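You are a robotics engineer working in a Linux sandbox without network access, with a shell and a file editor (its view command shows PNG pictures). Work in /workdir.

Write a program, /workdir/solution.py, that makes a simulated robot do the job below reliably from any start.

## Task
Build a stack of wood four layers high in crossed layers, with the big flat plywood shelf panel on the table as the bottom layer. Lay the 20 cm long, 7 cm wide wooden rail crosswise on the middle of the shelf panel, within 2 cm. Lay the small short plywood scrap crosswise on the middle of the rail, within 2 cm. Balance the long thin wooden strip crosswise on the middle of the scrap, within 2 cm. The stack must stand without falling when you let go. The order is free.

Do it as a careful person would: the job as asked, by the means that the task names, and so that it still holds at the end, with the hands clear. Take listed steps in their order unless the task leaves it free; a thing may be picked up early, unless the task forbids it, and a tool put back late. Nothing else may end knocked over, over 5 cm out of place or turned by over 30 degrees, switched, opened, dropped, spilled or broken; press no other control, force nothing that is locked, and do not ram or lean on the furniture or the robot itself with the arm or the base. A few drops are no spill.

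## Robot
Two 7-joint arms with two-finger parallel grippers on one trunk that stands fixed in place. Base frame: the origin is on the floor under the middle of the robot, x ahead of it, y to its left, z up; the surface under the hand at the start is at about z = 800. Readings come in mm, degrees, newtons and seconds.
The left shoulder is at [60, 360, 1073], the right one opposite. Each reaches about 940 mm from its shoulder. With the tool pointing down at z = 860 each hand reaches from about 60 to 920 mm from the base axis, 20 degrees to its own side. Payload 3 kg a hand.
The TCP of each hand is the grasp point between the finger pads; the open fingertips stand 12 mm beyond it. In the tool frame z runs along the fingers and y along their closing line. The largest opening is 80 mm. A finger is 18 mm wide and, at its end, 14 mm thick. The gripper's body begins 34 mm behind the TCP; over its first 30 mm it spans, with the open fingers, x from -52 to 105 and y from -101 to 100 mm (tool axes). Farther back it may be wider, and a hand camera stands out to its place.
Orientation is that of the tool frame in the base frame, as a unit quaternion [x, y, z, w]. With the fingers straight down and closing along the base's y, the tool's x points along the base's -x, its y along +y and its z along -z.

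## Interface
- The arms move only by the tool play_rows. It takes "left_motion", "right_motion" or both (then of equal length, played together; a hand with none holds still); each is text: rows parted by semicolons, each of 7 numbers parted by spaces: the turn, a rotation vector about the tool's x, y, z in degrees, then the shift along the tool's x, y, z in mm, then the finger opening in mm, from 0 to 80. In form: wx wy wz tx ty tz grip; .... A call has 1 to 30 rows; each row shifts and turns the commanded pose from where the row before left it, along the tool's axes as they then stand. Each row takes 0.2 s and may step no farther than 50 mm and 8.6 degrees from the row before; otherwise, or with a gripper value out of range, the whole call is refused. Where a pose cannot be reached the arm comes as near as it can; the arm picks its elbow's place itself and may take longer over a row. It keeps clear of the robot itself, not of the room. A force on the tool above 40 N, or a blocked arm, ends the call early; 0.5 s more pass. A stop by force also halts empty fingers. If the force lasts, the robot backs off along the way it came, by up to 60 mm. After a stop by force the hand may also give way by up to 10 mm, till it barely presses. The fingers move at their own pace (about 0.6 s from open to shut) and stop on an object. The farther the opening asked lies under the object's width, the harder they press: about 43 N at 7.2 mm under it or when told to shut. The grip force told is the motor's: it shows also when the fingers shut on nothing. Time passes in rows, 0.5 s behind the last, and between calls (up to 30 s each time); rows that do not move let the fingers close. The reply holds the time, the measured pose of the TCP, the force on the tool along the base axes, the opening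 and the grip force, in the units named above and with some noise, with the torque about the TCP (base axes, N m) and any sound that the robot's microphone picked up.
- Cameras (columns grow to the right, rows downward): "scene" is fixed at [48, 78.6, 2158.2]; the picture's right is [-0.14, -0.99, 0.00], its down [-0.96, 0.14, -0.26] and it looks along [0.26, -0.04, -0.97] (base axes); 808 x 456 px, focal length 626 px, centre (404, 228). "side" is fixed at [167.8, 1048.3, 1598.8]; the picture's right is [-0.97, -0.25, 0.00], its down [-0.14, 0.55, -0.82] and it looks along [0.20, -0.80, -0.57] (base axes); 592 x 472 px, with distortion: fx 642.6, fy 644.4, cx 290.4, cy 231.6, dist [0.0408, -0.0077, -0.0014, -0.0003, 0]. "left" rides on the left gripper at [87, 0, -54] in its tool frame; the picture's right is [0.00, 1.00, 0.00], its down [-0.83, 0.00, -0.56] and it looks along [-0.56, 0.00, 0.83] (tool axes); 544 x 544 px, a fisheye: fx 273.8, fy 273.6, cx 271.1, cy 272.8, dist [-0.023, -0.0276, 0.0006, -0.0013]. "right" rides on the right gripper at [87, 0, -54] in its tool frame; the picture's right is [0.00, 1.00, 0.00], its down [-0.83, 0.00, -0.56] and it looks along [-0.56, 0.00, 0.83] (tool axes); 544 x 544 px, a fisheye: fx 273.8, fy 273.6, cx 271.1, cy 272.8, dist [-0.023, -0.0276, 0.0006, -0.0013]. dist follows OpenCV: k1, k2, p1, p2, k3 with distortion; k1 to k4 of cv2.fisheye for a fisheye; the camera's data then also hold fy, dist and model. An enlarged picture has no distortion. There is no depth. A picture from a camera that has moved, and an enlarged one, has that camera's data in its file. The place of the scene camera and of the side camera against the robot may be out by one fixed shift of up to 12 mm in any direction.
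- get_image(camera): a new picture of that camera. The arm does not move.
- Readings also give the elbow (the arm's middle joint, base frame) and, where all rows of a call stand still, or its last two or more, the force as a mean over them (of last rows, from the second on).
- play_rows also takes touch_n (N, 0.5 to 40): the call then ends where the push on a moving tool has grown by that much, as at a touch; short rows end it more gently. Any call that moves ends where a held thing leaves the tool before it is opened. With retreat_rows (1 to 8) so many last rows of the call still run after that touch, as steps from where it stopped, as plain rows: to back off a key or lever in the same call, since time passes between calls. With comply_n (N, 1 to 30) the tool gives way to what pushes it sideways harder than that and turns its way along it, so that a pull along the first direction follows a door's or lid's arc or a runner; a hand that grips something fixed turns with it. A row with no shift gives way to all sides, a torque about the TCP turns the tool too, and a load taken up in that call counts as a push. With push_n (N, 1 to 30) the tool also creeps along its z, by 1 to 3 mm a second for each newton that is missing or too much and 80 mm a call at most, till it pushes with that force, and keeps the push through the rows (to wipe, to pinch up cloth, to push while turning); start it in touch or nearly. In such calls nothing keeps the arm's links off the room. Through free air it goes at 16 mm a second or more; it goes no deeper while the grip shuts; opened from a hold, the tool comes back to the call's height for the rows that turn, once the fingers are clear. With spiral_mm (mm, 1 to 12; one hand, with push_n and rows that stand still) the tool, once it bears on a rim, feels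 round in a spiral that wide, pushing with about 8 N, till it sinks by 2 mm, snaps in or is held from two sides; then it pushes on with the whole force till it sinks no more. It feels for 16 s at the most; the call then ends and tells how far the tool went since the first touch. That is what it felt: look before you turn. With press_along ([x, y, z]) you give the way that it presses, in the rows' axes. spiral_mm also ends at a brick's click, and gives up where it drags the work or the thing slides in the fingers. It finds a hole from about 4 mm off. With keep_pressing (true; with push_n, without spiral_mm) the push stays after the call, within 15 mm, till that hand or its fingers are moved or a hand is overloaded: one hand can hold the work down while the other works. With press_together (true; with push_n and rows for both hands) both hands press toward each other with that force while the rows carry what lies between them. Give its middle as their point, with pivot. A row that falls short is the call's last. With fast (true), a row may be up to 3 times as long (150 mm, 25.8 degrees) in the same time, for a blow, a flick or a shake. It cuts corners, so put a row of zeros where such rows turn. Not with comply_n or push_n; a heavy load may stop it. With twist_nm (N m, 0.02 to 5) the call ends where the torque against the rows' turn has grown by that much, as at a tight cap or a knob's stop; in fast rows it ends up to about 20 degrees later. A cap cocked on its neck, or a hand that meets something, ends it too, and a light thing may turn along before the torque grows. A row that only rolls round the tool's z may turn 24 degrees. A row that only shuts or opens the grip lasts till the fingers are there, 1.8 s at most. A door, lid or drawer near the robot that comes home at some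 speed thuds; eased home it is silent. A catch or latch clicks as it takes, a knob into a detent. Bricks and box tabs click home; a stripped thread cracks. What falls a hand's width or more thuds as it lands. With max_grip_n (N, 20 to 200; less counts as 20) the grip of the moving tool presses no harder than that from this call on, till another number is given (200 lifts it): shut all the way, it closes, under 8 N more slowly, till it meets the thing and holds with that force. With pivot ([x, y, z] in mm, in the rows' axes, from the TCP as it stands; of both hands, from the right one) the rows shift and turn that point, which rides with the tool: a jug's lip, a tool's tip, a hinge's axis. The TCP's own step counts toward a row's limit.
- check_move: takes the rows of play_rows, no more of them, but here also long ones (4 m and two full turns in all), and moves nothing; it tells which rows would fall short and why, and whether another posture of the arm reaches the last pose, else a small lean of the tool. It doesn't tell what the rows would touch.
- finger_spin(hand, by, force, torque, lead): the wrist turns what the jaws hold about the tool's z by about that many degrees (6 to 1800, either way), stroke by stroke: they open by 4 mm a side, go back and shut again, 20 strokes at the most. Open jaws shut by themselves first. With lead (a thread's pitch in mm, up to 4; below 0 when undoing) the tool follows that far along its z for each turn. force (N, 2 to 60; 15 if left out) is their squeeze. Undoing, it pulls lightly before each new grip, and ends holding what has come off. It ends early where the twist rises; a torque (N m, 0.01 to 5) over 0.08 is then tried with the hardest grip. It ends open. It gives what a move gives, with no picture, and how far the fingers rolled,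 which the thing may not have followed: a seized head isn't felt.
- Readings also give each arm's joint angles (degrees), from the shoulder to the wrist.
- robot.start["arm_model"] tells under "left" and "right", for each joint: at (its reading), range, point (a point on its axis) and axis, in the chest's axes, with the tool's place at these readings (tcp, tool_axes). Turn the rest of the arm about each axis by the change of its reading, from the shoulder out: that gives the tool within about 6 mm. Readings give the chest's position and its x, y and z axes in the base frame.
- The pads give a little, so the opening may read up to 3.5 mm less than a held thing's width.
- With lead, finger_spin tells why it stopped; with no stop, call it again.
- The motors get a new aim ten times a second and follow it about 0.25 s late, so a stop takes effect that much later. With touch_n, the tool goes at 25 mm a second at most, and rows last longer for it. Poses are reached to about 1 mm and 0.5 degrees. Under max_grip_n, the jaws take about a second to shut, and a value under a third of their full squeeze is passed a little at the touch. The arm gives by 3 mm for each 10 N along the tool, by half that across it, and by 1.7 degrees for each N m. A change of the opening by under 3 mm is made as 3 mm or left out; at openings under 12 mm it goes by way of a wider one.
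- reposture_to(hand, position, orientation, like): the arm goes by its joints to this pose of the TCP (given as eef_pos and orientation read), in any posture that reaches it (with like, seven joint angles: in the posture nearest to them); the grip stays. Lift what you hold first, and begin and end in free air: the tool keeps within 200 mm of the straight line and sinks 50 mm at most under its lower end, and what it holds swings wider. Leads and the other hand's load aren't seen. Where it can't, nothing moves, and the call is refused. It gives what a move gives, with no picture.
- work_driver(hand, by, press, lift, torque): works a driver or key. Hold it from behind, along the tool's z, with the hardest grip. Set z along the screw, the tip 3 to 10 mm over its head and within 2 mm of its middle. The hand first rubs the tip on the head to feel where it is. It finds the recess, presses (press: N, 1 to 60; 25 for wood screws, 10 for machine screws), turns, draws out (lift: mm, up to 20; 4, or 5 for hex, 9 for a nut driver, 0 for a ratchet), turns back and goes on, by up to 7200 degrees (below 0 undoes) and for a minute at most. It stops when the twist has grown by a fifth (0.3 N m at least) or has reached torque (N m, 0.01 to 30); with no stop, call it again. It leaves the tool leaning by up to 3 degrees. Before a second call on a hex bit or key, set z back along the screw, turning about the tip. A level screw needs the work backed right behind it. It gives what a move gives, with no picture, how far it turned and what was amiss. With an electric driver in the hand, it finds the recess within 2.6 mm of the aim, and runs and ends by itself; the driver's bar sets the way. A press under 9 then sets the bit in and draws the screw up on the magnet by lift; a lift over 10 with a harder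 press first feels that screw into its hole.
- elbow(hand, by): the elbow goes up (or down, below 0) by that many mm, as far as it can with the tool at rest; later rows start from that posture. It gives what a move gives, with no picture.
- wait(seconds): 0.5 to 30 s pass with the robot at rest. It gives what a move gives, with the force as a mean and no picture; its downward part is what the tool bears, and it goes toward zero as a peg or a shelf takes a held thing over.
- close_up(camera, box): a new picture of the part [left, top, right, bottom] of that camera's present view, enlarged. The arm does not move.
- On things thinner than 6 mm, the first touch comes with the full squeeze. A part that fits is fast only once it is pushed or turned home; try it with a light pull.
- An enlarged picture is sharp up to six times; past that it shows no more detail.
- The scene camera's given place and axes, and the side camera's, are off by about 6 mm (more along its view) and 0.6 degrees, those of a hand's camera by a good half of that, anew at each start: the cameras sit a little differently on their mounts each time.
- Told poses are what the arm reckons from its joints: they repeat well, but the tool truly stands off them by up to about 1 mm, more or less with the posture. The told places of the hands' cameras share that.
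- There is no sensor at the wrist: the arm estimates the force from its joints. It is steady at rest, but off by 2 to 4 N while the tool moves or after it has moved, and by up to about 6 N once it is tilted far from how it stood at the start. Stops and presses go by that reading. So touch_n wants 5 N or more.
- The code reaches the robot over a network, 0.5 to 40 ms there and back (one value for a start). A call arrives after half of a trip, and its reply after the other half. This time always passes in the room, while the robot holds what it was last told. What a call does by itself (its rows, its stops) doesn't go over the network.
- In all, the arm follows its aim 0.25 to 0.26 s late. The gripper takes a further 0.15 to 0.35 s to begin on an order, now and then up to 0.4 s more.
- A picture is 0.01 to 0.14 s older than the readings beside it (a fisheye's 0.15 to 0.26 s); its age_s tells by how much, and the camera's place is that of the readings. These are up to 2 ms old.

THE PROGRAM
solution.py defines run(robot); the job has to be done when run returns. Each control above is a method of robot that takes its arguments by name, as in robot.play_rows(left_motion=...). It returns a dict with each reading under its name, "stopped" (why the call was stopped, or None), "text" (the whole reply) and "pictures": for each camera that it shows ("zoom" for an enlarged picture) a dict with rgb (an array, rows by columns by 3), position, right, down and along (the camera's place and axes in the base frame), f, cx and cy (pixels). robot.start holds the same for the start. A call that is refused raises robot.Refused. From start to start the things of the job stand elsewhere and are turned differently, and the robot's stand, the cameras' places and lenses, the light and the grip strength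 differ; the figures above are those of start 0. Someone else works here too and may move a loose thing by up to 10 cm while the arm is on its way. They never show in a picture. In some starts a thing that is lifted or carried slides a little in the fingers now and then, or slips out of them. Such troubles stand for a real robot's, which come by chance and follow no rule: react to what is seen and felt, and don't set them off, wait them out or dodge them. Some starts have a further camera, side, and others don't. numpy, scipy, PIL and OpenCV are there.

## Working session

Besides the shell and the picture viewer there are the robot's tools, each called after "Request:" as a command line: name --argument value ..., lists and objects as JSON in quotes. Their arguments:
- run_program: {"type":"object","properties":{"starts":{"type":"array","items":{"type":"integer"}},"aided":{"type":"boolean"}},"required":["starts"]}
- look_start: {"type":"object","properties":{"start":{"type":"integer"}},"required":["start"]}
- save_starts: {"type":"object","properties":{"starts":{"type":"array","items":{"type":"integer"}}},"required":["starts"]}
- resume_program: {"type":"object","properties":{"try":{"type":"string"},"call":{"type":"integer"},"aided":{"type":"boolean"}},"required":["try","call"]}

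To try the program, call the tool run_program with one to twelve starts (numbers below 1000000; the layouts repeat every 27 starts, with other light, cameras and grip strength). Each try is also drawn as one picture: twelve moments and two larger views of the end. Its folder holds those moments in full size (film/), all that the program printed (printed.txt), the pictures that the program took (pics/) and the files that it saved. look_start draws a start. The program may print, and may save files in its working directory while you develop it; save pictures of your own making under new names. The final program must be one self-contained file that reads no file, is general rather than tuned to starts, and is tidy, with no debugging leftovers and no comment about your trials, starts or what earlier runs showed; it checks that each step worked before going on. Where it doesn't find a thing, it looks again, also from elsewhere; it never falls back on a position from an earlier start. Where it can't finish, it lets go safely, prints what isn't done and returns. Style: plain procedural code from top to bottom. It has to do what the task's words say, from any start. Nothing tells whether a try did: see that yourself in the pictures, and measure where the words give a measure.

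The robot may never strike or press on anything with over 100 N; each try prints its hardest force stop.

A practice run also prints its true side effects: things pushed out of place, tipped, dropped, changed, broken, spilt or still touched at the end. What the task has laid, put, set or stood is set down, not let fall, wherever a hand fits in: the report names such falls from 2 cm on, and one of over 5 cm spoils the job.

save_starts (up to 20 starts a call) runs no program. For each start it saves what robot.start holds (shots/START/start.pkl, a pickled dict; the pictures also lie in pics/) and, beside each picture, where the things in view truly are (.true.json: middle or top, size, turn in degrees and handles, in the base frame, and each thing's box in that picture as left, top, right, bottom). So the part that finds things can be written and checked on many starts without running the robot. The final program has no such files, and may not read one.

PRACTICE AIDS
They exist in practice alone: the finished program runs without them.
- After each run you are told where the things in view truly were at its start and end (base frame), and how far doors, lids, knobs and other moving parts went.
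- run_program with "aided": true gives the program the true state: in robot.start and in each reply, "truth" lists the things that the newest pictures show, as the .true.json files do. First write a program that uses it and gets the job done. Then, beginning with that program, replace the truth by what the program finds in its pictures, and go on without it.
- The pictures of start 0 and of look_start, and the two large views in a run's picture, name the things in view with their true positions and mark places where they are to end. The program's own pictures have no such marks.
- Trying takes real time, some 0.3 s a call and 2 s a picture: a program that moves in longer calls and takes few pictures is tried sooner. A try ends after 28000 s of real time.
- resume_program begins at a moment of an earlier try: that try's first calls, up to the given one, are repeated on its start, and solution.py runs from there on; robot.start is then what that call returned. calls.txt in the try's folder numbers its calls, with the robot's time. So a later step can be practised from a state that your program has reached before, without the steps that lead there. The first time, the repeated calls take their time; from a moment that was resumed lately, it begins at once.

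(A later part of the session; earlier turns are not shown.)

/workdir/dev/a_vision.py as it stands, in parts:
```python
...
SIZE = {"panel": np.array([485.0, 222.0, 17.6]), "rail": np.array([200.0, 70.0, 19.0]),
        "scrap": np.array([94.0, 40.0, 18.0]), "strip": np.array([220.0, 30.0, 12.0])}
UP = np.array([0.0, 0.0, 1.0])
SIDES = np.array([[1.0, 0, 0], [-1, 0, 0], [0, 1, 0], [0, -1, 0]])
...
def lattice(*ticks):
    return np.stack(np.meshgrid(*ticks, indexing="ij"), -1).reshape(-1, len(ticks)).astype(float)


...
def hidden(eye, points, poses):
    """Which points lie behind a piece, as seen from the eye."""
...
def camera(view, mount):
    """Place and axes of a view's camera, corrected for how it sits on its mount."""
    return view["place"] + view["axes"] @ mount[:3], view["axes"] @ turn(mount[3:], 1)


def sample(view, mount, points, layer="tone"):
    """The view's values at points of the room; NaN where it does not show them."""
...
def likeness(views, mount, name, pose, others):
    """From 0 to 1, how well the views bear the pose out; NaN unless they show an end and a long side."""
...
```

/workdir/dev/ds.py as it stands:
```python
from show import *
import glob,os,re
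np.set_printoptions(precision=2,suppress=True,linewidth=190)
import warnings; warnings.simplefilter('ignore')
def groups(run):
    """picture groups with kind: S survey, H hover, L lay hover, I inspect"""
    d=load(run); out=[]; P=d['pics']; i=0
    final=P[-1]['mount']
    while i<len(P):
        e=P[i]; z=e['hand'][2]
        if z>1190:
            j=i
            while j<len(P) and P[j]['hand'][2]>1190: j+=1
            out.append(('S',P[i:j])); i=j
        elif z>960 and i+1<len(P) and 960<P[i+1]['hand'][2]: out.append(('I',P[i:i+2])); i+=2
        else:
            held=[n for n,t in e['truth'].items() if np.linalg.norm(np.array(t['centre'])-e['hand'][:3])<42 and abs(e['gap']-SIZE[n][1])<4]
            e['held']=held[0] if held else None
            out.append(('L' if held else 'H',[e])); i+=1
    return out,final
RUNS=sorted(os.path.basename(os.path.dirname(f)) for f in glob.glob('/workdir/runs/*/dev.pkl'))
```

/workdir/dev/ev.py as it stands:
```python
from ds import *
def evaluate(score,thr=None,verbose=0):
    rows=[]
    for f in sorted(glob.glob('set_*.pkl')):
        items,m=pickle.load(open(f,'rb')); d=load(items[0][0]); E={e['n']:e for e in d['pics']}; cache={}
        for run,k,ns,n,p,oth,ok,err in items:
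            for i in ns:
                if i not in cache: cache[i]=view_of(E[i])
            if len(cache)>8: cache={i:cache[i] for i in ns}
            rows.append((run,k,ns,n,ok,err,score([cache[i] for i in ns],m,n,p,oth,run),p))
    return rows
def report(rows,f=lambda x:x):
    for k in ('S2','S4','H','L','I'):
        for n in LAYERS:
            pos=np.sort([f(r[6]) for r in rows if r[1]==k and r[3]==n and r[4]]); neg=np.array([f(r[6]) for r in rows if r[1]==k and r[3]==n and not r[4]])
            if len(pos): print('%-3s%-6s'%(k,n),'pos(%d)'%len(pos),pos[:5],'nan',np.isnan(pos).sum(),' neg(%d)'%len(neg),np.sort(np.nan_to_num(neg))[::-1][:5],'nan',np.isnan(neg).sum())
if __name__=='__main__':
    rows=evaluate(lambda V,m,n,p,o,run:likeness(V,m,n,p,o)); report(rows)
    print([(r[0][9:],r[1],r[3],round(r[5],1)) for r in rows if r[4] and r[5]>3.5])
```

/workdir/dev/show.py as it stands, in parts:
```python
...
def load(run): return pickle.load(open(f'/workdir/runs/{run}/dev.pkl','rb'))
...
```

```bash
cd /workdir/dev; cat > feat.py <<'E'
from ev import *
REF={}
def raw(V,m,name,pose,others,run):
    half,(centre,axes)=SIZE[name]/2,pose; out=[]; faces=[]
    for vi,view in enumerate(V):
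        place,va=camera(view,m); eye=(place-centre)@axes
        spots,sides,st=[],[],[]
        for side,normal in enumerate(SIDES):
            along=np.abs(np.cross(normal,UP)); length=along@half-3; fc=eye@normal>np.abs(normal)@half
            for part in np.linspace(-length,length,max(2,round(length/9))*7).reshape(-1,7):
                k=len(spots)
                for h in (half[2],-half[2])[:1+fc]:
                    spots.append(normal*half+part[:,None]*along+h*UP); sides.append(side); st.append(k)
        spots,normals=np.array(spots),SIDES[sides]; off=np.arange(-14,14.1,.5)
        c=sample(view,m,(spots[:,:,None]+off[:,None]*normals[:,None,None])@axes.T+centre,'colour').mean(1)
        c[hidden(place,spots@axes.T+centre,others).any(1)]=np.nan
        dist=np.linalg.norm(spots[:,3]@axes.T+centre-place,axis=1)
        ok=np.isfinite(c[:,np.abs(off)<=4.5,0]).all(1)
        out.append(dict(c=c[ok],side=np.array(sides)[ok],st=np.array(st)[ok],dist=dist[ok]))
        sp=lattice(np.linspace(-1,1,15),np.linspace(-1,1,5),[1]); top=(sp*(half-[6,6,0]))@axes.T+centre
        f=sample(view,m,top[:,None]+lattice([-1.5,1.5],[-1.5,1.5],[0]),'colour').mean(1)[~hidden(place,top,others)]
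        faces.append(f[np.isfinite(f[:,0])])
    return dict(e=out,f=faces,old=likeness(V,m,name,pose,others))
if __name__=='__main__':
    rows=evaluate(raw); pickle.dump(rows,open('raw.pkl','wb'))
E
python feat.py; ls -la raw.pkl
cat > f2.py <<'E'
from ev import *
rows=pickle.load(open('raw.pkl','rb')); off=np.arange(-14,14.1,.5)
RED=np.array([1,-1.6,.6]); TONE=np.array([-.6,1.6,0])
ref={r[0]:np.median(np.vstack(r[6]['f']),0) for r in rows if r[1]=='S4' and r[3]=='panel' and r[4]}
def shares(x,c0=0.02,k=1.0,pol=0.5,tone=TONE,kr=0,mode='cfar',span=8):
    g=np.zeros(4); n=np.zeros(4)
    for e in x['e']:
        if not len(e['side']): continue
        fall=-2*ndimage.gaussian_filter1d(e['c']@tone,1.6,axis=1,order=1,radius=5)
        s=np.maximum(fall,-pol*fall)
        if kr: s=np.fmax(s,kr*2*ndimage.gaussian_filter1d(e['c']@RED,2.2,axis=1,order=1,radius=5))
        tol=(1.25+0.002*e['dist'])[:,None]
        pk=(s>=np.roll(s,1,1))&(s>=np.roll(s,-1,1))
        at=np.nanmax(np.where((np.abs(off)<=tol)&pk,s,0),1)
        typ=np.nanmedian(np.where((np.abs(off)<=span+3)&(np.abs(off)>tol+1),np.abs(fall),np.nan),1)
        mk=np.clip(np.nan_to_num((at-k*typ)/(c0*np.minimum(1,250/e['dist'])**.5+k*typ)),0,1)
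        for st in set(e['st']):
            r=e['st']==st; g[e['side'][r][0]]+=mk[r].max(); n[e['side'][r][0]]+=1
    return g,n
def outline(g,n):
    if n[:2].sum()==0 or n[2:].sum()==0: return np.nan
    s=np.where(n>0,g/np.maximum(n,1),np.nan); w=n/(n+2)
    a,b=(np.nansum(s[i]*w[i])/w[i].sum() for i in (slice(0,2),slice(2,4)))
    return 0.25*(a+b)+0.5*min(a,b)
def quality(sc):
    o=[]
    for k in ('S2','S4','H','L','I'):
        pos=np.array([s for s,r in zip(sc,rows) if r[1]==k and r[4] and s==s]); neg=np.array([s for s,r in zip(sc,rows) if r[1]==k and not r[4] and s==s])
        o.append('%s %.2f/%.2f|%.2f/%.2f'%(k,pos.min(),np.percentile(pos,10),np.percentile(neg,97),neg.max()))
    return '  '.join(o)
if __name__=='__main__':
    print('old',quality([r[6]['old'] for r in rows]))
    for kw in (dict(c0=.025,k=0),dict(c0=.05,k=0),dict(c0=.02,k=1),dict(c0=.04,k=1),dict(c0=.02,k=2),dict(c0=.02,k=1,pol=1),dict(c0=.02,k=1,pol=.7,kr=2),dict(c0=.03,k=1,pol=.7,kr=3)):
        print(kw); print('   ',quality([outline(*shares(r[6],**kw)) for r in rows]))
E
python f2.py
```

```text
-rw-r--r-- 1 agent agent 116574592 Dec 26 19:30 raw.pkl
old S2 0.62/0.81|0.73/0.81  S4 0.57/0.85|0.61/0.70  H 0.62/0.84|0.58/1.00  L 0.25/0.58|0.64/1.00  I 0.55/0.82|0.60/0.68
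{'c0': 0.025, 'k': 0}
    S2 0.68/0.87|0.81/0.92  S4 0.64/0.90|0.80/0.86  H 0.66/0.95|0.77/1.00  L 0.25/0.63|0.73/1.00  I 0.60/0.86|0.65/0.85
{'c0': 0.05, 'k': 0}
    S2 0.60/0.80|0.73/0.79  S4 0.54/0.86|0.69/0.74  H 0.64/0.83|0.67/1.00  L 0.25/0.61|0.61/1.00  I 0.57/0.84|0.58/0.77
{'c0': 0.02, 'k': 1}
    S2 0.57/0.76|0.65/0.77  S4 0.47/0.86|0.53/0.66  H 0.64/0.86|0.63/1.00  L 0.25/0.60|0.60/1.00  I 0.58/0.83|0.56/0.66
{'c0': 0.04, 'k': 1}
    S2 0.50/0.72|0.60/0.72  S4 0.43/0.81|0.50/0.64  H 0.63/0.83|0.57/0.99  L 0.25/0.59|0.55/1.00  I 0.56/0.82|0.52/0.61
{'c0': 0.02, 'k': 2}
    S2 0.53/0.70|0.55/0.66  S4 0.38/0.80|0.41/0.59  H 0.63/0.81|0.54/1.00  L 0.25/0.56|0.53/0.96  I 0.56/0.78|0.49/0.62
{'c0': 0.02, 'k': 1, 'pol': 1}
    S2 0.61/0.78|0.71/0.78  S4 0.53/0.87|0.63/0.73  H 0.70/0.93|0.67/1.00  L 0.25/0.63|0.64/1.00  I 0.59/0.84|0.60/0.76
{'c0': 0.02, 'k': 1, 'pol': 0.7, 'kr': 2}
    S2 0.58/0.76|0.67/0.78  S4 0.51/0.87|0.59/0.68  H 0.66/0.90|0.65/1.00  L 0.25/0.61|0.62/1.00  I 0.58/0.83|0.57/0.71
{'c0': 0.03, 'k': 1, 'pol': 0.7, 'kr': 3}
    S2 0.54/0.76|0.64/0.76  S4 0.49/0.85|0.58/0.67  H 0.65/0.88|0.62/1.00  L 0.25/0.59|0.61/1.00  I 0.58/0.83|0.56/0.69
```

```bash
cd /workdir/dev && ls -la && cat build.sh && cat a_vision.py
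```

```text
total 172136
drwxr-xr-x 2 agent agent      4096 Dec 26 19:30 .
drwxr-xr-x 7 agent agent      4096 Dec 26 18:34 ..
-rw-r--r-- 1 agent agent     19734 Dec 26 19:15 a_vision.py
-rw-r--r-- 1 agent agent     14759 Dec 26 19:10 b_plan.py
-rwxr-xr-x 1 agent agent       302 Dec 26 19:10 build.sh
-rw-r--r-- 1 agent agent     14579 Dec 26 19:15 c_act.py
-rw-r--r-- 1 agent agent      2492 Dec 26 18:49 collect.py
-rw-r--r-- 1 agent agent       965 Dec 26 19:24 ds.py
-rw-r--r-- 1 agent agent      1134 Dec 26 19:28 ev.py
-rw-r--r-- 1 agent agent      2040 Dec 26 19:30 f2.py
-rw-r--r-- 1 agent agent      1550 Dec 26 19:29 feat.py
-rw-r--r-- 1 agent agent      1269 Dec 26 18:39 head0.py
-rw-r--r-- 1 agent agent      1394 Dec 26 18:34 lay.py
-rwxr-xr-x 1 agent agent       358 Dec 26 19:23 lg.sh
-rw-r--r-- 1 agent agent   2958394 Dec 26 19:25 m1.png
-rw-r--r-- 1 agent agent  13984998 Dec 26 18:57 map_1.pkl
-rw-r--r-- 1 agent agent  13984998 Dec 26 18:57 map_13.pkl
-rw-r--r-- 1 agent agent  13984998 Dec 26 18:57 map_21.pkl
-rw-r--r-- 1 agent agent  13984998 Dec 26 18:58 map_6.pkl
-rw-r--r-- 1 agent agent      2162 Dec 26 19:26 mkset.py
-rw-r--r-- 1 agent agent       627 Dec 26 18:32 mont.py
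-rw-r--r-- 1 agent agent      5932 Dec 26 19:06 o1.txt
-rw-r--r-- 1 agent agent      5169 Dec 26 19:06 o2.txt
-rw-r--r-- 1 agent agent 116574592 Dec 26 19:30 raw.pkl
-rw-r--r-- 1 agent agent     67915 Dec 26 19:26 set_008_start0.pkl
-rw-r--r-- 1 agent agent     58048 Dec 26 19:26 set_009_start13.pkl
-rw-r--r-- 1 agent agent     61357 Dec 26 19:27 set_009_start2.pkl
-rw-r--r-- 1 agent agent     58441 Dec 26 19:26 set_009_start21.pkl
-rw-r--r-- 1 agent agent     68212 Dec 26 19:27 set_009_start25.pkl
-rw-r--r-- 1 agent agent     55223 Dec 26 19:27 set_009_start26.pkl
-rw-r--r-- 1 agent agent     69467 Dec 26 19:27 set_009_start3.pkl
-rw-r--r-- 1 agent agent     58833 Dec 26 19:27 set_009_start5.pkl
-rw-r--r-- 1 agent agent     60394 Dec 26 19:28 set_009_start6.pkl
-rw-r--r-- 1 agent agent      1440 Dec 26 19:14 show.py
-rw-r--r-- 1 agent agent      3225 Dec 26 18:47 ste.py
-rw-r--r-- 1 agent agent       592 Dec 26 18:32 summ.py
-rw-r--r-- 1 agent agent       742 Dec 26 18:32 summ2.py
-rw-r--r-- 1 agent agent       386 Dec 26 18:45 t1.py
-rw-r--r-- 1 agent agent      1170 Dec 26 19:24 t10.py
-rw-r--r-- 1 agent agent       592 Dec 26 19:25 t11.py
-rw-r--r-- 1 agent agent       937 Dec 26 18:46 t2.py
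-rw-r--r-- 1 agent agent       651 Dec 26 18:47 t3.py
-rw-r--r-- 1 agent agent      1327 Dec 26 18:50 t4.py
-rw-r--r-- 1 agent agent      1133 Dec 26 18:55 t5.py
-rw-r--r-- 1 agent agent      1632 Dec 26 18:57 t6.py
-rw-r--r-- 1 agent agent      1390 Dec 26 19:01 t7.py
-rw-r--r-- 1 agent agent      1207 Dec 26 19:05 t8.py
-rw-r--r-- 1 agent agent      2243 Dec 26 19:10 t9.py
-rw-r--r-- 1 agent agent       724 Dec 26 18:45 v0.py
-rw-r--r-- 1 agent agent     11110 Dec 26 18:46 vis.py
-rw-r--r-- 1 agent agent      3826 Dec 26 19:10 z_dev.py
#!/bin/bash
cd /workdir/dev
if [ "$1" = final ]; then cat a_vision.py b_plan.py c_act.py > ../solution.py; else cat a_vision.py b_plan.py c_act.py z_dev.py > ../solution.py; fi
python -c "import sys; sys.path.insert(0,'/workdir'); sys.dont_write_bytecode=True; import solution" && wc -l ../solution.py
"""Stacks rail, scrap and strip crosswise on the shelf panel, with the left arm.

The hand camera surveys the bench: the pieces are found by their outlines, the clutter by stereo.
A piece that the hand cannot get round is first slid clear under the fingertips. Every step is
checked, and the next one is chosen from where the pieces are then seen to lie.

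Lengths are in mm and angles in degrees. A piece's pose is (centre, axes), with x along its length.
A hand pose is (x, y, z, yaw, pitch, roll), with all angles zero when the fingers point down.
"""
from types import SimpleNamespace

import cv2
import numpy as np
from scipy import ndimage, optimize
from scipy.spatial.transform import Rotation

TABLE = 800.0
LAYERS = ["panel", "rail", "scrap", "strip"]
SIZE = {"panel": np.array([485.0, 222.0, 17.6]), "rail": np.array([200.0, 70.0, 19.0]),
        "scrap": np.array([94.0, 40.0, 18.0]), "strip": np.array([220.0, 30.0, 12.0])}

UP = np.array([0.0, 0.0, 1.0])
SIDES = np.array([[1.0, 0, 0], [-1, 0, 0], [0, 1, 0], [0, -1, 0]])
FINGERS_DOWN = np.diag([-1.0, 1.0, -1.0])
SHOULDER = np.array([60.0, 360.0, 1073.0])
CAMERA_ON_TOOL = np.array([87.0, 0.0, -54.0])
MOUNT_SPREAD = np.array([3, 3, 3, 0.3, 0.3, 0.3])  # how far the camera may sit off its given place
FLAT = (30, 30, 0, 0, 0, 10)                       # how far a fit may shift and turn a piece that lies flat,
ANY_WAY = (30, 30, 10, 15, 15, 10)                 # one that may lean on another,
HELD = (20, 1, 4, 0.5, 6, 0.5)                     # and one between the fingers

CELL = 6.0
GRID_CORNER = np.array([0.0, -640.0, TABLE - 18])
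GRID_SHAPE = (200, 230, 74)


# ---------------------------------------------------------------- geometry

def turn(axis, degrees):
    return Rotation.from_rotvec(np.radians(degrees) * np.asarray(axis, float)).as_matrix()


def unit(vectors):
    return vectors / (np.linalg.norm(vectors, axis=-1, keepdims=True) + 1e-9)


def lattice(*ticks):
    return np.stack(np.meshgrid(*ticks, indexing="ij"), -1).reshape(-1, len(ticks)).astype(float)


def heading(pose):
    return np.degrees(np.arctan2(pose[1][1, 0], pose[1][0, 0]))


def flat_pose(name, xy, base, yaw):
    return np.array([xy[0], xy[1], base + SIZE[name][2] / 2]), turn(UP, yaw)


def is_flat(pose):
    return pose[1][2, 2] > 0.99999


def top_of(name, pose):
    return pose[0][2] + SIZE[name][2] / 2


def without(poses, *names):
    return {name: pose for name, pose in poses.items() if name not in names}


def box_distance(points, name, pose):
    """Distance of points from a piece, below zero inside it."""
    out = np.abs((points - pose[0]) @ pose[1]) - SIZE[name] / 2
    return np.linalg.norm(np.maximum(out, 0), axis=-1) + np.minimum(out.max(-1), 0)


def underside(name, pose):
    """Points spread over a piece's lower face."""
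    length, width, height = SIZE[name]
    points = lattice(np.linspace(-0.5, 0.5, 13) * length, [-width / 2, 0, width / 2], [-height / 2])
    return points @ pose[1].T + pose[0]


def overlap(name, pose, other, other_pose):
    """How deep two pieces reach into each other as seen from above; below zero if they are apart."""
    depths = []
    for axis in (*pose[1].T[:2], *other_pose[1].T[:2]):
        axis = unit(axis * [1, 1, 0])
        reach = np.abs(axis @ pose[1]) @ SIZE[name] / 2 + np.abs(axis @ other_pose[1]) @ SIZE[other] / 2
        depths.append(reach - abs(axis @ (pose[0] - other_pose[0])))
    return min(depths)


def box_in_way(origin, rays, low, high, reach=np.inf):
    """Which rays meet the box before they have gone `reach` times their length."""
    rays = np.where(np.abs(rays) < 1e-9, 1e-9, rays)
    a, b = (np.asarray(low) - origin) / rays, (np.asarray(high) - origin) / rays
    enter, leave = np.minimum(a, b).max(-1), np.maximum(a, b).min(-1)
    return (enter < leave) & (leave > 0) & (enter < reach)


def hidden(eye, points, poses):
    """Which points lie behind a piece, as seen from the eye."""
    covered = np.zeros(points.shape[:-1], bool)
    for name, (centre, axes) in poses.items():
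        box = SIZE[name] / 2 + [2, 2, -1.5]
        covered |= box_in_way((eye - centre) @ axes, (points - eye) @ axes, -box, box, 1.0)
    return covered


# ---------------------------------------------------------------- pictures

def make_view(picture, tool_place, tool_axes, gap):
    """A hand camera picture as logarithms of its colours, blank where it shows the hand itself."""
    view = {key: picture[key] for key in ("f", "fy", "cx", "cy", "dist")}
    view["place"] = np.array(picture["position"], float)
    view["axes"] = Rotation.from_matrix(np.array([picture["right"], picture["down"], picture["along"]]).T).as_matrix()
    rows, cols = picture["rgb"].shape[:2]
    u, v = np.meshgrid((np.arange(cols) - view["cx"]) / view["f"], (np.arange(rows) - view["cy"]) / view["fy"])
    radius = np.hypot(u, v) + 1e-9
    angles = np.linspace(0, 1.2, 200)
    angle = np.interp(radius, angles * np.polyval([*view["dist"][::-1], 1], angles ** 2), angles)
    rays = np.dstack([u * np.sin(angle) / radius, v * np.sin(angle) / radius, np.cos(angle)])
    rays = rays @ view["axes"].T @ tool_axes
    eye = (view["place"] - tool_place) @ tool_axes
    blind = (radius > 1.0) | box_in_way(eye, rays, [-50, -125, -120], [32, 125, -30])
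    for side in (-1, 1):
        for z_low, z_high, thickness in ((-10, 15, 19), (-45, -10, 31)):
            y_low, y_high = sorted([side * (gap / 2 - 3), side * (gap / 2 + thickness)])
            blind |= box_in_way(eye, rays, [-13, y_low, z_low], [13, y_high, z_high])
    view["colour"] = np.where(blind[..., None], np.nan, np.log(picture["rgb"] + 15.0)).astype("f4")
    # The pieces are paler and less red than the bench.
    view["tone"] = 1.6 * view["colour"][..., 1] - 0.6 * view["colour"][..., 0]
    return view


def camera(view, mount):
    """Place and axes of a view's camera, corrected for how it sits on its mount."""
    return view["place"] + view["axes"] @ mount[:3], view["axes"] @ turn(mount[3:], 1)


def sample(view, mount, points, layer="tone"):
    """The view's values at points of the room; NaN where it does not show them."""
    place, axes = camera(view, mount)
    rays = ((points - place) @ axes).reshape(len(points), -1, 3)
    aside = np.hypot(rays[..., 0], rays[..., 1]) + 1e-9
    angle = np.arctan2(aside, rays[..., 2])
    scale = np.where(angle < 1.1, angle * np.polyval([*view["dist"][::-1], 1], angle ** 2), 9.0) / aside
    u = view["cx"] + view["f"] * scale * rays[..., 0]
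    v = view["cy"] + view["fy"] * scale * rays[..., 1]
    values = cv2.remap(view[layer], u.astype("f4"), v.astype("f4"), cv2.INTER_LINEAR, borderValue=(np.nan,) * 4)
    return values.reshape(points.shape[:-1] + view[layer].shape[2:])


# ---------------------------------------------------------------- finding the pieces

def propose(views, mount, base, centre=(560, 50), span=1300, step=2.5, count=5):
    """For each piece, the likeliest poses lying flat at height `base`, by its outline in all views."""
    n = int(span / step) // 2 * 2 + 1
    ticks = (np.arange(n) - n // 2) * step
    xs, ys = np.meshgrid(centre[0] + ticks, centre[1] + ticks)
    slopes = []
    for view in views:
        tones = [sample(view, mount, np.dstack([xs, ys, np.full_like(xs, z)])) for z in (base, base + 16)]
        foot, top = (np.gradient(cv2.GaussianBlur(tone, (5, 5), 1.0), step) for tone in tones)
        slopes.append((foot, top, (view["place"][0] - xs).astype("f4"), (view["place"][1] - ys).astype("f4")))
    seen_by = sum(np.isfinite(top[0] + top[1]).astype("f4") for _, top, _, _ in slopes)
    best = {name: (np.zeros((n, n), "f4"), np.zeros((n, n))) for name in LAYERS}
    for yaw in np.arange(0, 90, 2.0):
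        spin = cv2.getRotationMatrix2D((n // 2, n // 2), yaw, 1)
        edges = []
        for angle in np.radians(yaw + np.array([0, 180, 90, 270])):
            c, s = np.float32(np.cos(angle)), np.float32(np.sin(angle))
            total = 0
            for foot, top, dx, dy in slopes:
                # A side that faces the camera ends at its foot, one that faces away at its top.
                gy, gx = np.where(dx * c + dy * s > 0, foot, top)
                fall = -(gx * c + gy * s)
                fall = np.fmax(np.maximum(fall, -0.3 * fall) - np.abs(gx * s - gy * c), 0)
                total = total + cv2.dilate(fall / (fall + 0.02), np.ones((3, 3), "u1"))
            edges.append(cv2.warpAffine(total / (seen_by + 0.5), spin, (n, n)))
        for name, (scores, yaws) in best.items():
            length, width = np.round(SIZE[name][:2] / step).astype(int).tolist()
            for extra, a, b in ((0, length, width), (90, width, length)):
                score = (np.roll(cv2.blur(edges[0], (1, b)), -(a // 2), 1) * np.roll(cv2.blur(edges[1], (1, b)), a // 2, 1)
                         * np.roll(cv2.blur(edges[2], (a, 1)), -(b // 2), 0) * np.roll(cv2.blur(edges[3], (a, 1)), b // 2, 0))
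                score = cv2.warpAffine(score, spin, (n, n), flags=cv2.INTER_LINEAR | cv2.WARP_INVERSE_MAP)
                yaws[score > scores] = yaw + extra
                np.maximum(scores, score, out=scores)
    proposals = {name: [] for name in LAYERS}
    for name, (scores, yaws) in best.items():
        for _ in range(count):
            i, j = np.unravel_index(scores.argmax(), scores.shape)
            proposals[name].append(flat_pose(name, (xs[i, j], ys[i, j]), base, yaws[i, j]))
            cv2.circle(scores, (int(j), int(i)), int(25 / step), 0, -1)
    return proposals


def find_edges(view, mount, name, pose, others, window):
    """Looks for a piece's edges within `window` of where its pose puts them, stretch by stretch."""
    half, (centre, axes) = SIZE[name] / 2, pose
    place, view_axes = camera(view, mount)
    eye = (place - centre) @ axes
    spots, sides, facing, stretches = [], [], [], []
    for side, normal in enumerate(SIDES):
        along = np.abs(np.cross(normal, UP))
        length = along @ half - 3
        faces_camera = eye @ normal > np.abs(normal) @ half
        for part in np.linspace(-length, length, max(2, round(length / 9)) * 7).reshape(-1, 7):
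            stretch = len(spots)
            for height in (half[2], -half[2])[:1 + faces_camera]:
                spots.append(normal * half + part[:, None] * along + height * UP)
                sides.append(side)
                facing.append(faces_camera)
                stretches.append(stretch)
    spots, normals = np.array(spots), SIDES[sides]
    offsets = np.arange(-window - 4, window + 4.1, 0.5)
    profiles = sample(view, mount, (spots[:, :, None] + offsets[:, None] * normals[:, None, None]) @ axes.T + centre).mean(1)
    profiles[hidden(place, spots @ axes.T + centre, others).any(1)] = np.nan
    fall = -2 * ndimage.gaussian_filter1d(profiles, 1.6, axis=1, order=1, radius=5)
    shown = np.isfinite(fall[:, np.abs(offsets) <= 2]).all(1)
    strength = np.nan_to_num(np.maximum(fall, -0.4 * fall))
    peaks = (strength >= np.roll(strength, 1, 1)) & (strength > np.roll(strength, -1, 1)) & (np.abs(offsets) <= window)
    rows = np.arange(len(spots))
    i = (strength * peaks * (1 - 0.5 * (offsets / window) ** 2)).argmax(1).clip(1, len(offsets) - 2)
    before, at, after = (strength[rows, i + k] for k in (-1, 0, 1))
    offset = offsets[i] + 0.25 * np.clip((before - after) / np.minimum(before - 2 * at + after, -1e-9), -2, 2)
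    rays = ((spots[:, 3] + offset[:, None] * normals) @ axes.T + centre - place) @ view_axes
    return SimpleNamespace(ray=rays[shown], side=np.array(sides)[shown], facing=np.array(facing)[shown],
                           stretch=np.array(stretches)[shown], contrast=(at * peaks[rows, i])[shown],
                           noise=0.5 + 0.0015 * np.linalg.norm(rays[shown], axis=1))


def edge_misses(view, mount, name, pose, edges):
    """How far outside the piece each edge lies; on a side that faces the camera, from its top or its foot."""
    place, view_axes = camera(view, mount)
    half, normals = SIZE[name] / 2, SIDES[edges.side]
    eye, rays = (place - pose[0]) @ pose[1], edges.ray @ view_axes.T @ pose[1]
    top, foot = (((eye + rays * ((z - eye[2]) / rays[:, 2:])) * normals).sum(1) - np.abs(normals) @ half
                 for z in (half[2], -half[2]))
    return np.where(edges.facing & (np.abs(foot) < np.abs(top)), foot, top)


def fit(views, mount, poses, others, slack=FLAT, windows=(8, 5, 3), calibrate=False):
    """Moves the poses, and to calibrate also the camera's mount, onto the edges seen. Gives both."""
    spread = np.concatenate([np.tile(slack, len(poses)), MOUNT_SPREAD * calibrate])
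    free = spread > 0
    start = np.concatenate([np.zeros(6 * len(poses)), mount])

    def unpack(values):
        x = start.copy()
        x[free] = values * spread[free]
        return {name: (centre + axes @ step[:3], axes @ turn(step[3:], 1))
                for (name, (centre, axes)), step in zip(poses.items(), x.reshape(-1, 6))}, x[-6:]

    def errors(values):
        moved, seat = unpack(values)
        misses = np.concatenate([edge_misses(view, seat, name, moved[name], e) / e.noise for view, name, e in found])
        return np.concatenate([np.sign(misses) * np.sqrt(np.log1p(misses ** 2)) * weights, values])

    values = start[free] / spread[free]
    for window in windows:
        moved, seat = unpack(values)
        found = [(view, name, find_edges(view, seat, name, pose, without({**others, **moved}, name), window))
                 for view in views for name, pose in moved.items()]
        weights = np.concatenate([e.contrast / (e.contrast + 0.02) * np.sqrt(2 / np.bincount(e.side)[e.side])
                                  for _, _, e in found])
        values = optimize.least_squares(errors, values, max_nfev=15, x_scale="jac").x
    return unpack(values)


def edge_support(views, mount, name, pose, others):
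    """For each of a piece's sides, the share of it in sight that shows an edge; NaN if it is out of sight."""
    good, count = np.zeros(4), np.zeros(4)
    for view in views:
        e = find_edges(view, mount, name, pose, others, 4)
        marks = (np.abs(edge_misses(view, mount, name, pose, e)) < 0.6 + 1.3 * e.noise) * np.clip(e.contrast / 0.025, 0, 1)
        for stretch in set(e.stretch):
            rows = e.stretch == stretch
            good[e.side[rows][0]] += marks[rows].max()
            count[e.side[rows][0]] += 1
    return np.where(count > 0, good / np.maximum(count, 1), np.nan)


def plainness(views, mount, name, pose, others):
    """From 0 to 1, how far the piece's top is of one tone, and paler than the bare bench round it."""
    half, spread = SIZE[name] / 2, lattice(np.linspace(-1, 1, 15), np.linspace(-1, 1, 5), [1])
    top = (spread * (half - [7, 7, 0])) @ pose[1].T + pose[0]
    around = (spread[np.abs(spread[:, :2]).max(1) == 1] * (half + 25)) @ pose[1].T + pose[0]
    around[:, 2] = TABLE
    marks, weights = [0.0], [1e-9]
    for view in views:
        eye = camera(view, mount)[0]
        face, bench = (sample(view, mount, points)[~hidden(eye, points, {**others, **itself})]
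                       for points, itself in ((top, {}), (around, {name: pose})))
        face, bench = face[np.isfinite(face)], bench[np.isfinite(bench)]
        if len(face) > 5:
            paler = len(bench) < 12 or np.percentile(face, 75) > np.percentile(bench, 35) + 0.15
            marks.append(min(np.mean(np.abs(face - np.median(face)) < 0.3) / 0.8, 1) * (1.0 if paler else 0.5))
            weights.append(len(face))
    return np.average(marks, weights=weights)


def likeness(views, mount, name, pose, others):
    """From 0 to 1, how well the views bear the pose out; NaN unless they show an end and a long side."""
    shares = edge_support(views, mount, name, pose, others)
    if np.isnan(shares[:2]).all() or np.isnan(shares[2:]).all():
        return np.nan
    outline = 0.5 * (np.nanmean(shares) + min(np.nanmean(shares[:2]), np.nanmean(shares[2:])))
    return outline * plainness(views, mount, name, pose, others)


# ---------------------------------------------------------------- mapping the clutter

def depth_map(first, second, mount, size=720, f=250.0, shifts=96):
    """Stereo between two views, for a made-up camera that looks straight down from the first."""
    a, b = camera(first, mount)[0], camera(second, mount)[0]
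    right = unit(b - a)
    down = unit(np.cross(-UP, right))
    axes = np.column_stack([right, down, np.cross(right, down)])
    u, v = np.meshgrid((np.arange(-shifts, size) - size / 2) / f, (np.arange(size) - size / 2) / f)
    rays = np.dstack([u, v, np.ones_like(u)]) @ axes.T
    images, shown = [], []
    for view, place in ((first, a), (second, b)):
        colour = sample(view, mount, place + rays, "colour")
        shown.append(cv2.erode(np.isfinite(colour[..., 0]).astype("u1"), np.ones((9, 9), "u1")) > 0)
        colour = cv2.GaussianBlur(np.nan_to_num(colour, nan=4.5), (0, 0), 0.7)
        images.append(np.clip((colour - 2.8) * 90, 0, 255).astype("u1"))
    matcher = cv2.StereoSGBM_create(0, shifts, 5, P1=300, P2=3000, disp12MaxDiff=1, preFilterCap=31, uniquenessRatio=8,
                                    speckleWindowSize=60, speckleRange=1, mode=cv2.STEREO_SGBM_MODE_HH)
    shift = matcher.compute(*images) / 16.0
    rows, cols = np.indices(shift.shape)
    matched = (shift > 4) & shown[0] & shown[1][rows, np.clip(cols - shift.astype(int), 0, cols)]
    baseline = np.linalg.norm(b - a)
    depth = np.where(matched, f * baseline / np.maximum(shift, 1), np.nan)[:, shifts:]
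    return SimpleNamespace(place=a, axes=axes, depth=depth.astype("f4"), f=f, baseline=baseline)


def map_room(stations, mount, poses):
    """Gives each cell's distance from the clutter, and how far inside the bench's edge each column stands."""
    cells = (GRID_CORNER + CELL * np.moveaxis(np.indices(GRID_SHAPE), 0, -1)).astype("f4")
    solid, empty = np.zeros((2, *GRID_SHAPE), int)
    for views in stations:
        for first, second in zip(views, views[1:] + views[:1]):
            d = depth_map(first, second, mount)
            x, y, z = (d.axes.T.astype("f4") @ (cells - d.place.astype("f4")).reshape(-1, 3).T).reshape(3, GRID_SHAPE[0], -1)
            middle = len(d.depth) / 2
            seen = cv2.remap(d.depth, x / z * d.f + middle, y / z * d.f + middle, cv2.INTER_NEAREST, borderValue=np.nan)
            slack = CELL + 0.3 * z ** 2 / (d.f * d.baseline)
            solid += (np.abs(seen - z) < slack).reshape(GRID_SHAPE)
            empty += (seen - z >= slack).reshape(GRID_SHAPE)
    filled = (solid >= 2) & (2 * solid >= empty)
    bench = ndimage.binary_opening(ndimage.binary_closing(filled[..., :8].any(-1), iterations=3), iterations=2)
    apart = cells[..., 2] > TABLE + 27
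    for name, pose in poses.items():
        apart[..., :24] &= box_distance(cells[..., :24, :] - 10 * UP, name, pose) > 18
    filled &= apart
    labels, _ = ndimage.label(filled, np.ones((3, 3, 3)))
    filled &= (np.bincount(labels.ravel()) >= 25)[labels]
    # What no camera has seen through counts as filled, under a surface or close to one.
    unseen = (empty < 2) & apart
    filled |= unseen & np.logical_or.accumulate(filled[..., ::-1], -1)[..., ::-1]
    filled = ndimage.binary_dilation(filled, iterations=8, mask=unseen & (empty == 0))
    filled[..., :8] = filled[..., 8:9]
    return (ndimage.distance_transform_edt(~filled, CELL).astype("f4"),
            ndimage.distance_transform_edt(ndimage.binary_fill_holes(bench), CELL))


def look_up(grid, points):
    """A grid's values at points of the room."""
    index = ((points - GRID_CORNER) / CELL)[..., :grid.ndim].reshape(-1, grid.ndim)
    return ndimage.map_coordinates(grid, index.T, order=1, mode="nearest").reshape(points.shape[:-1])
```

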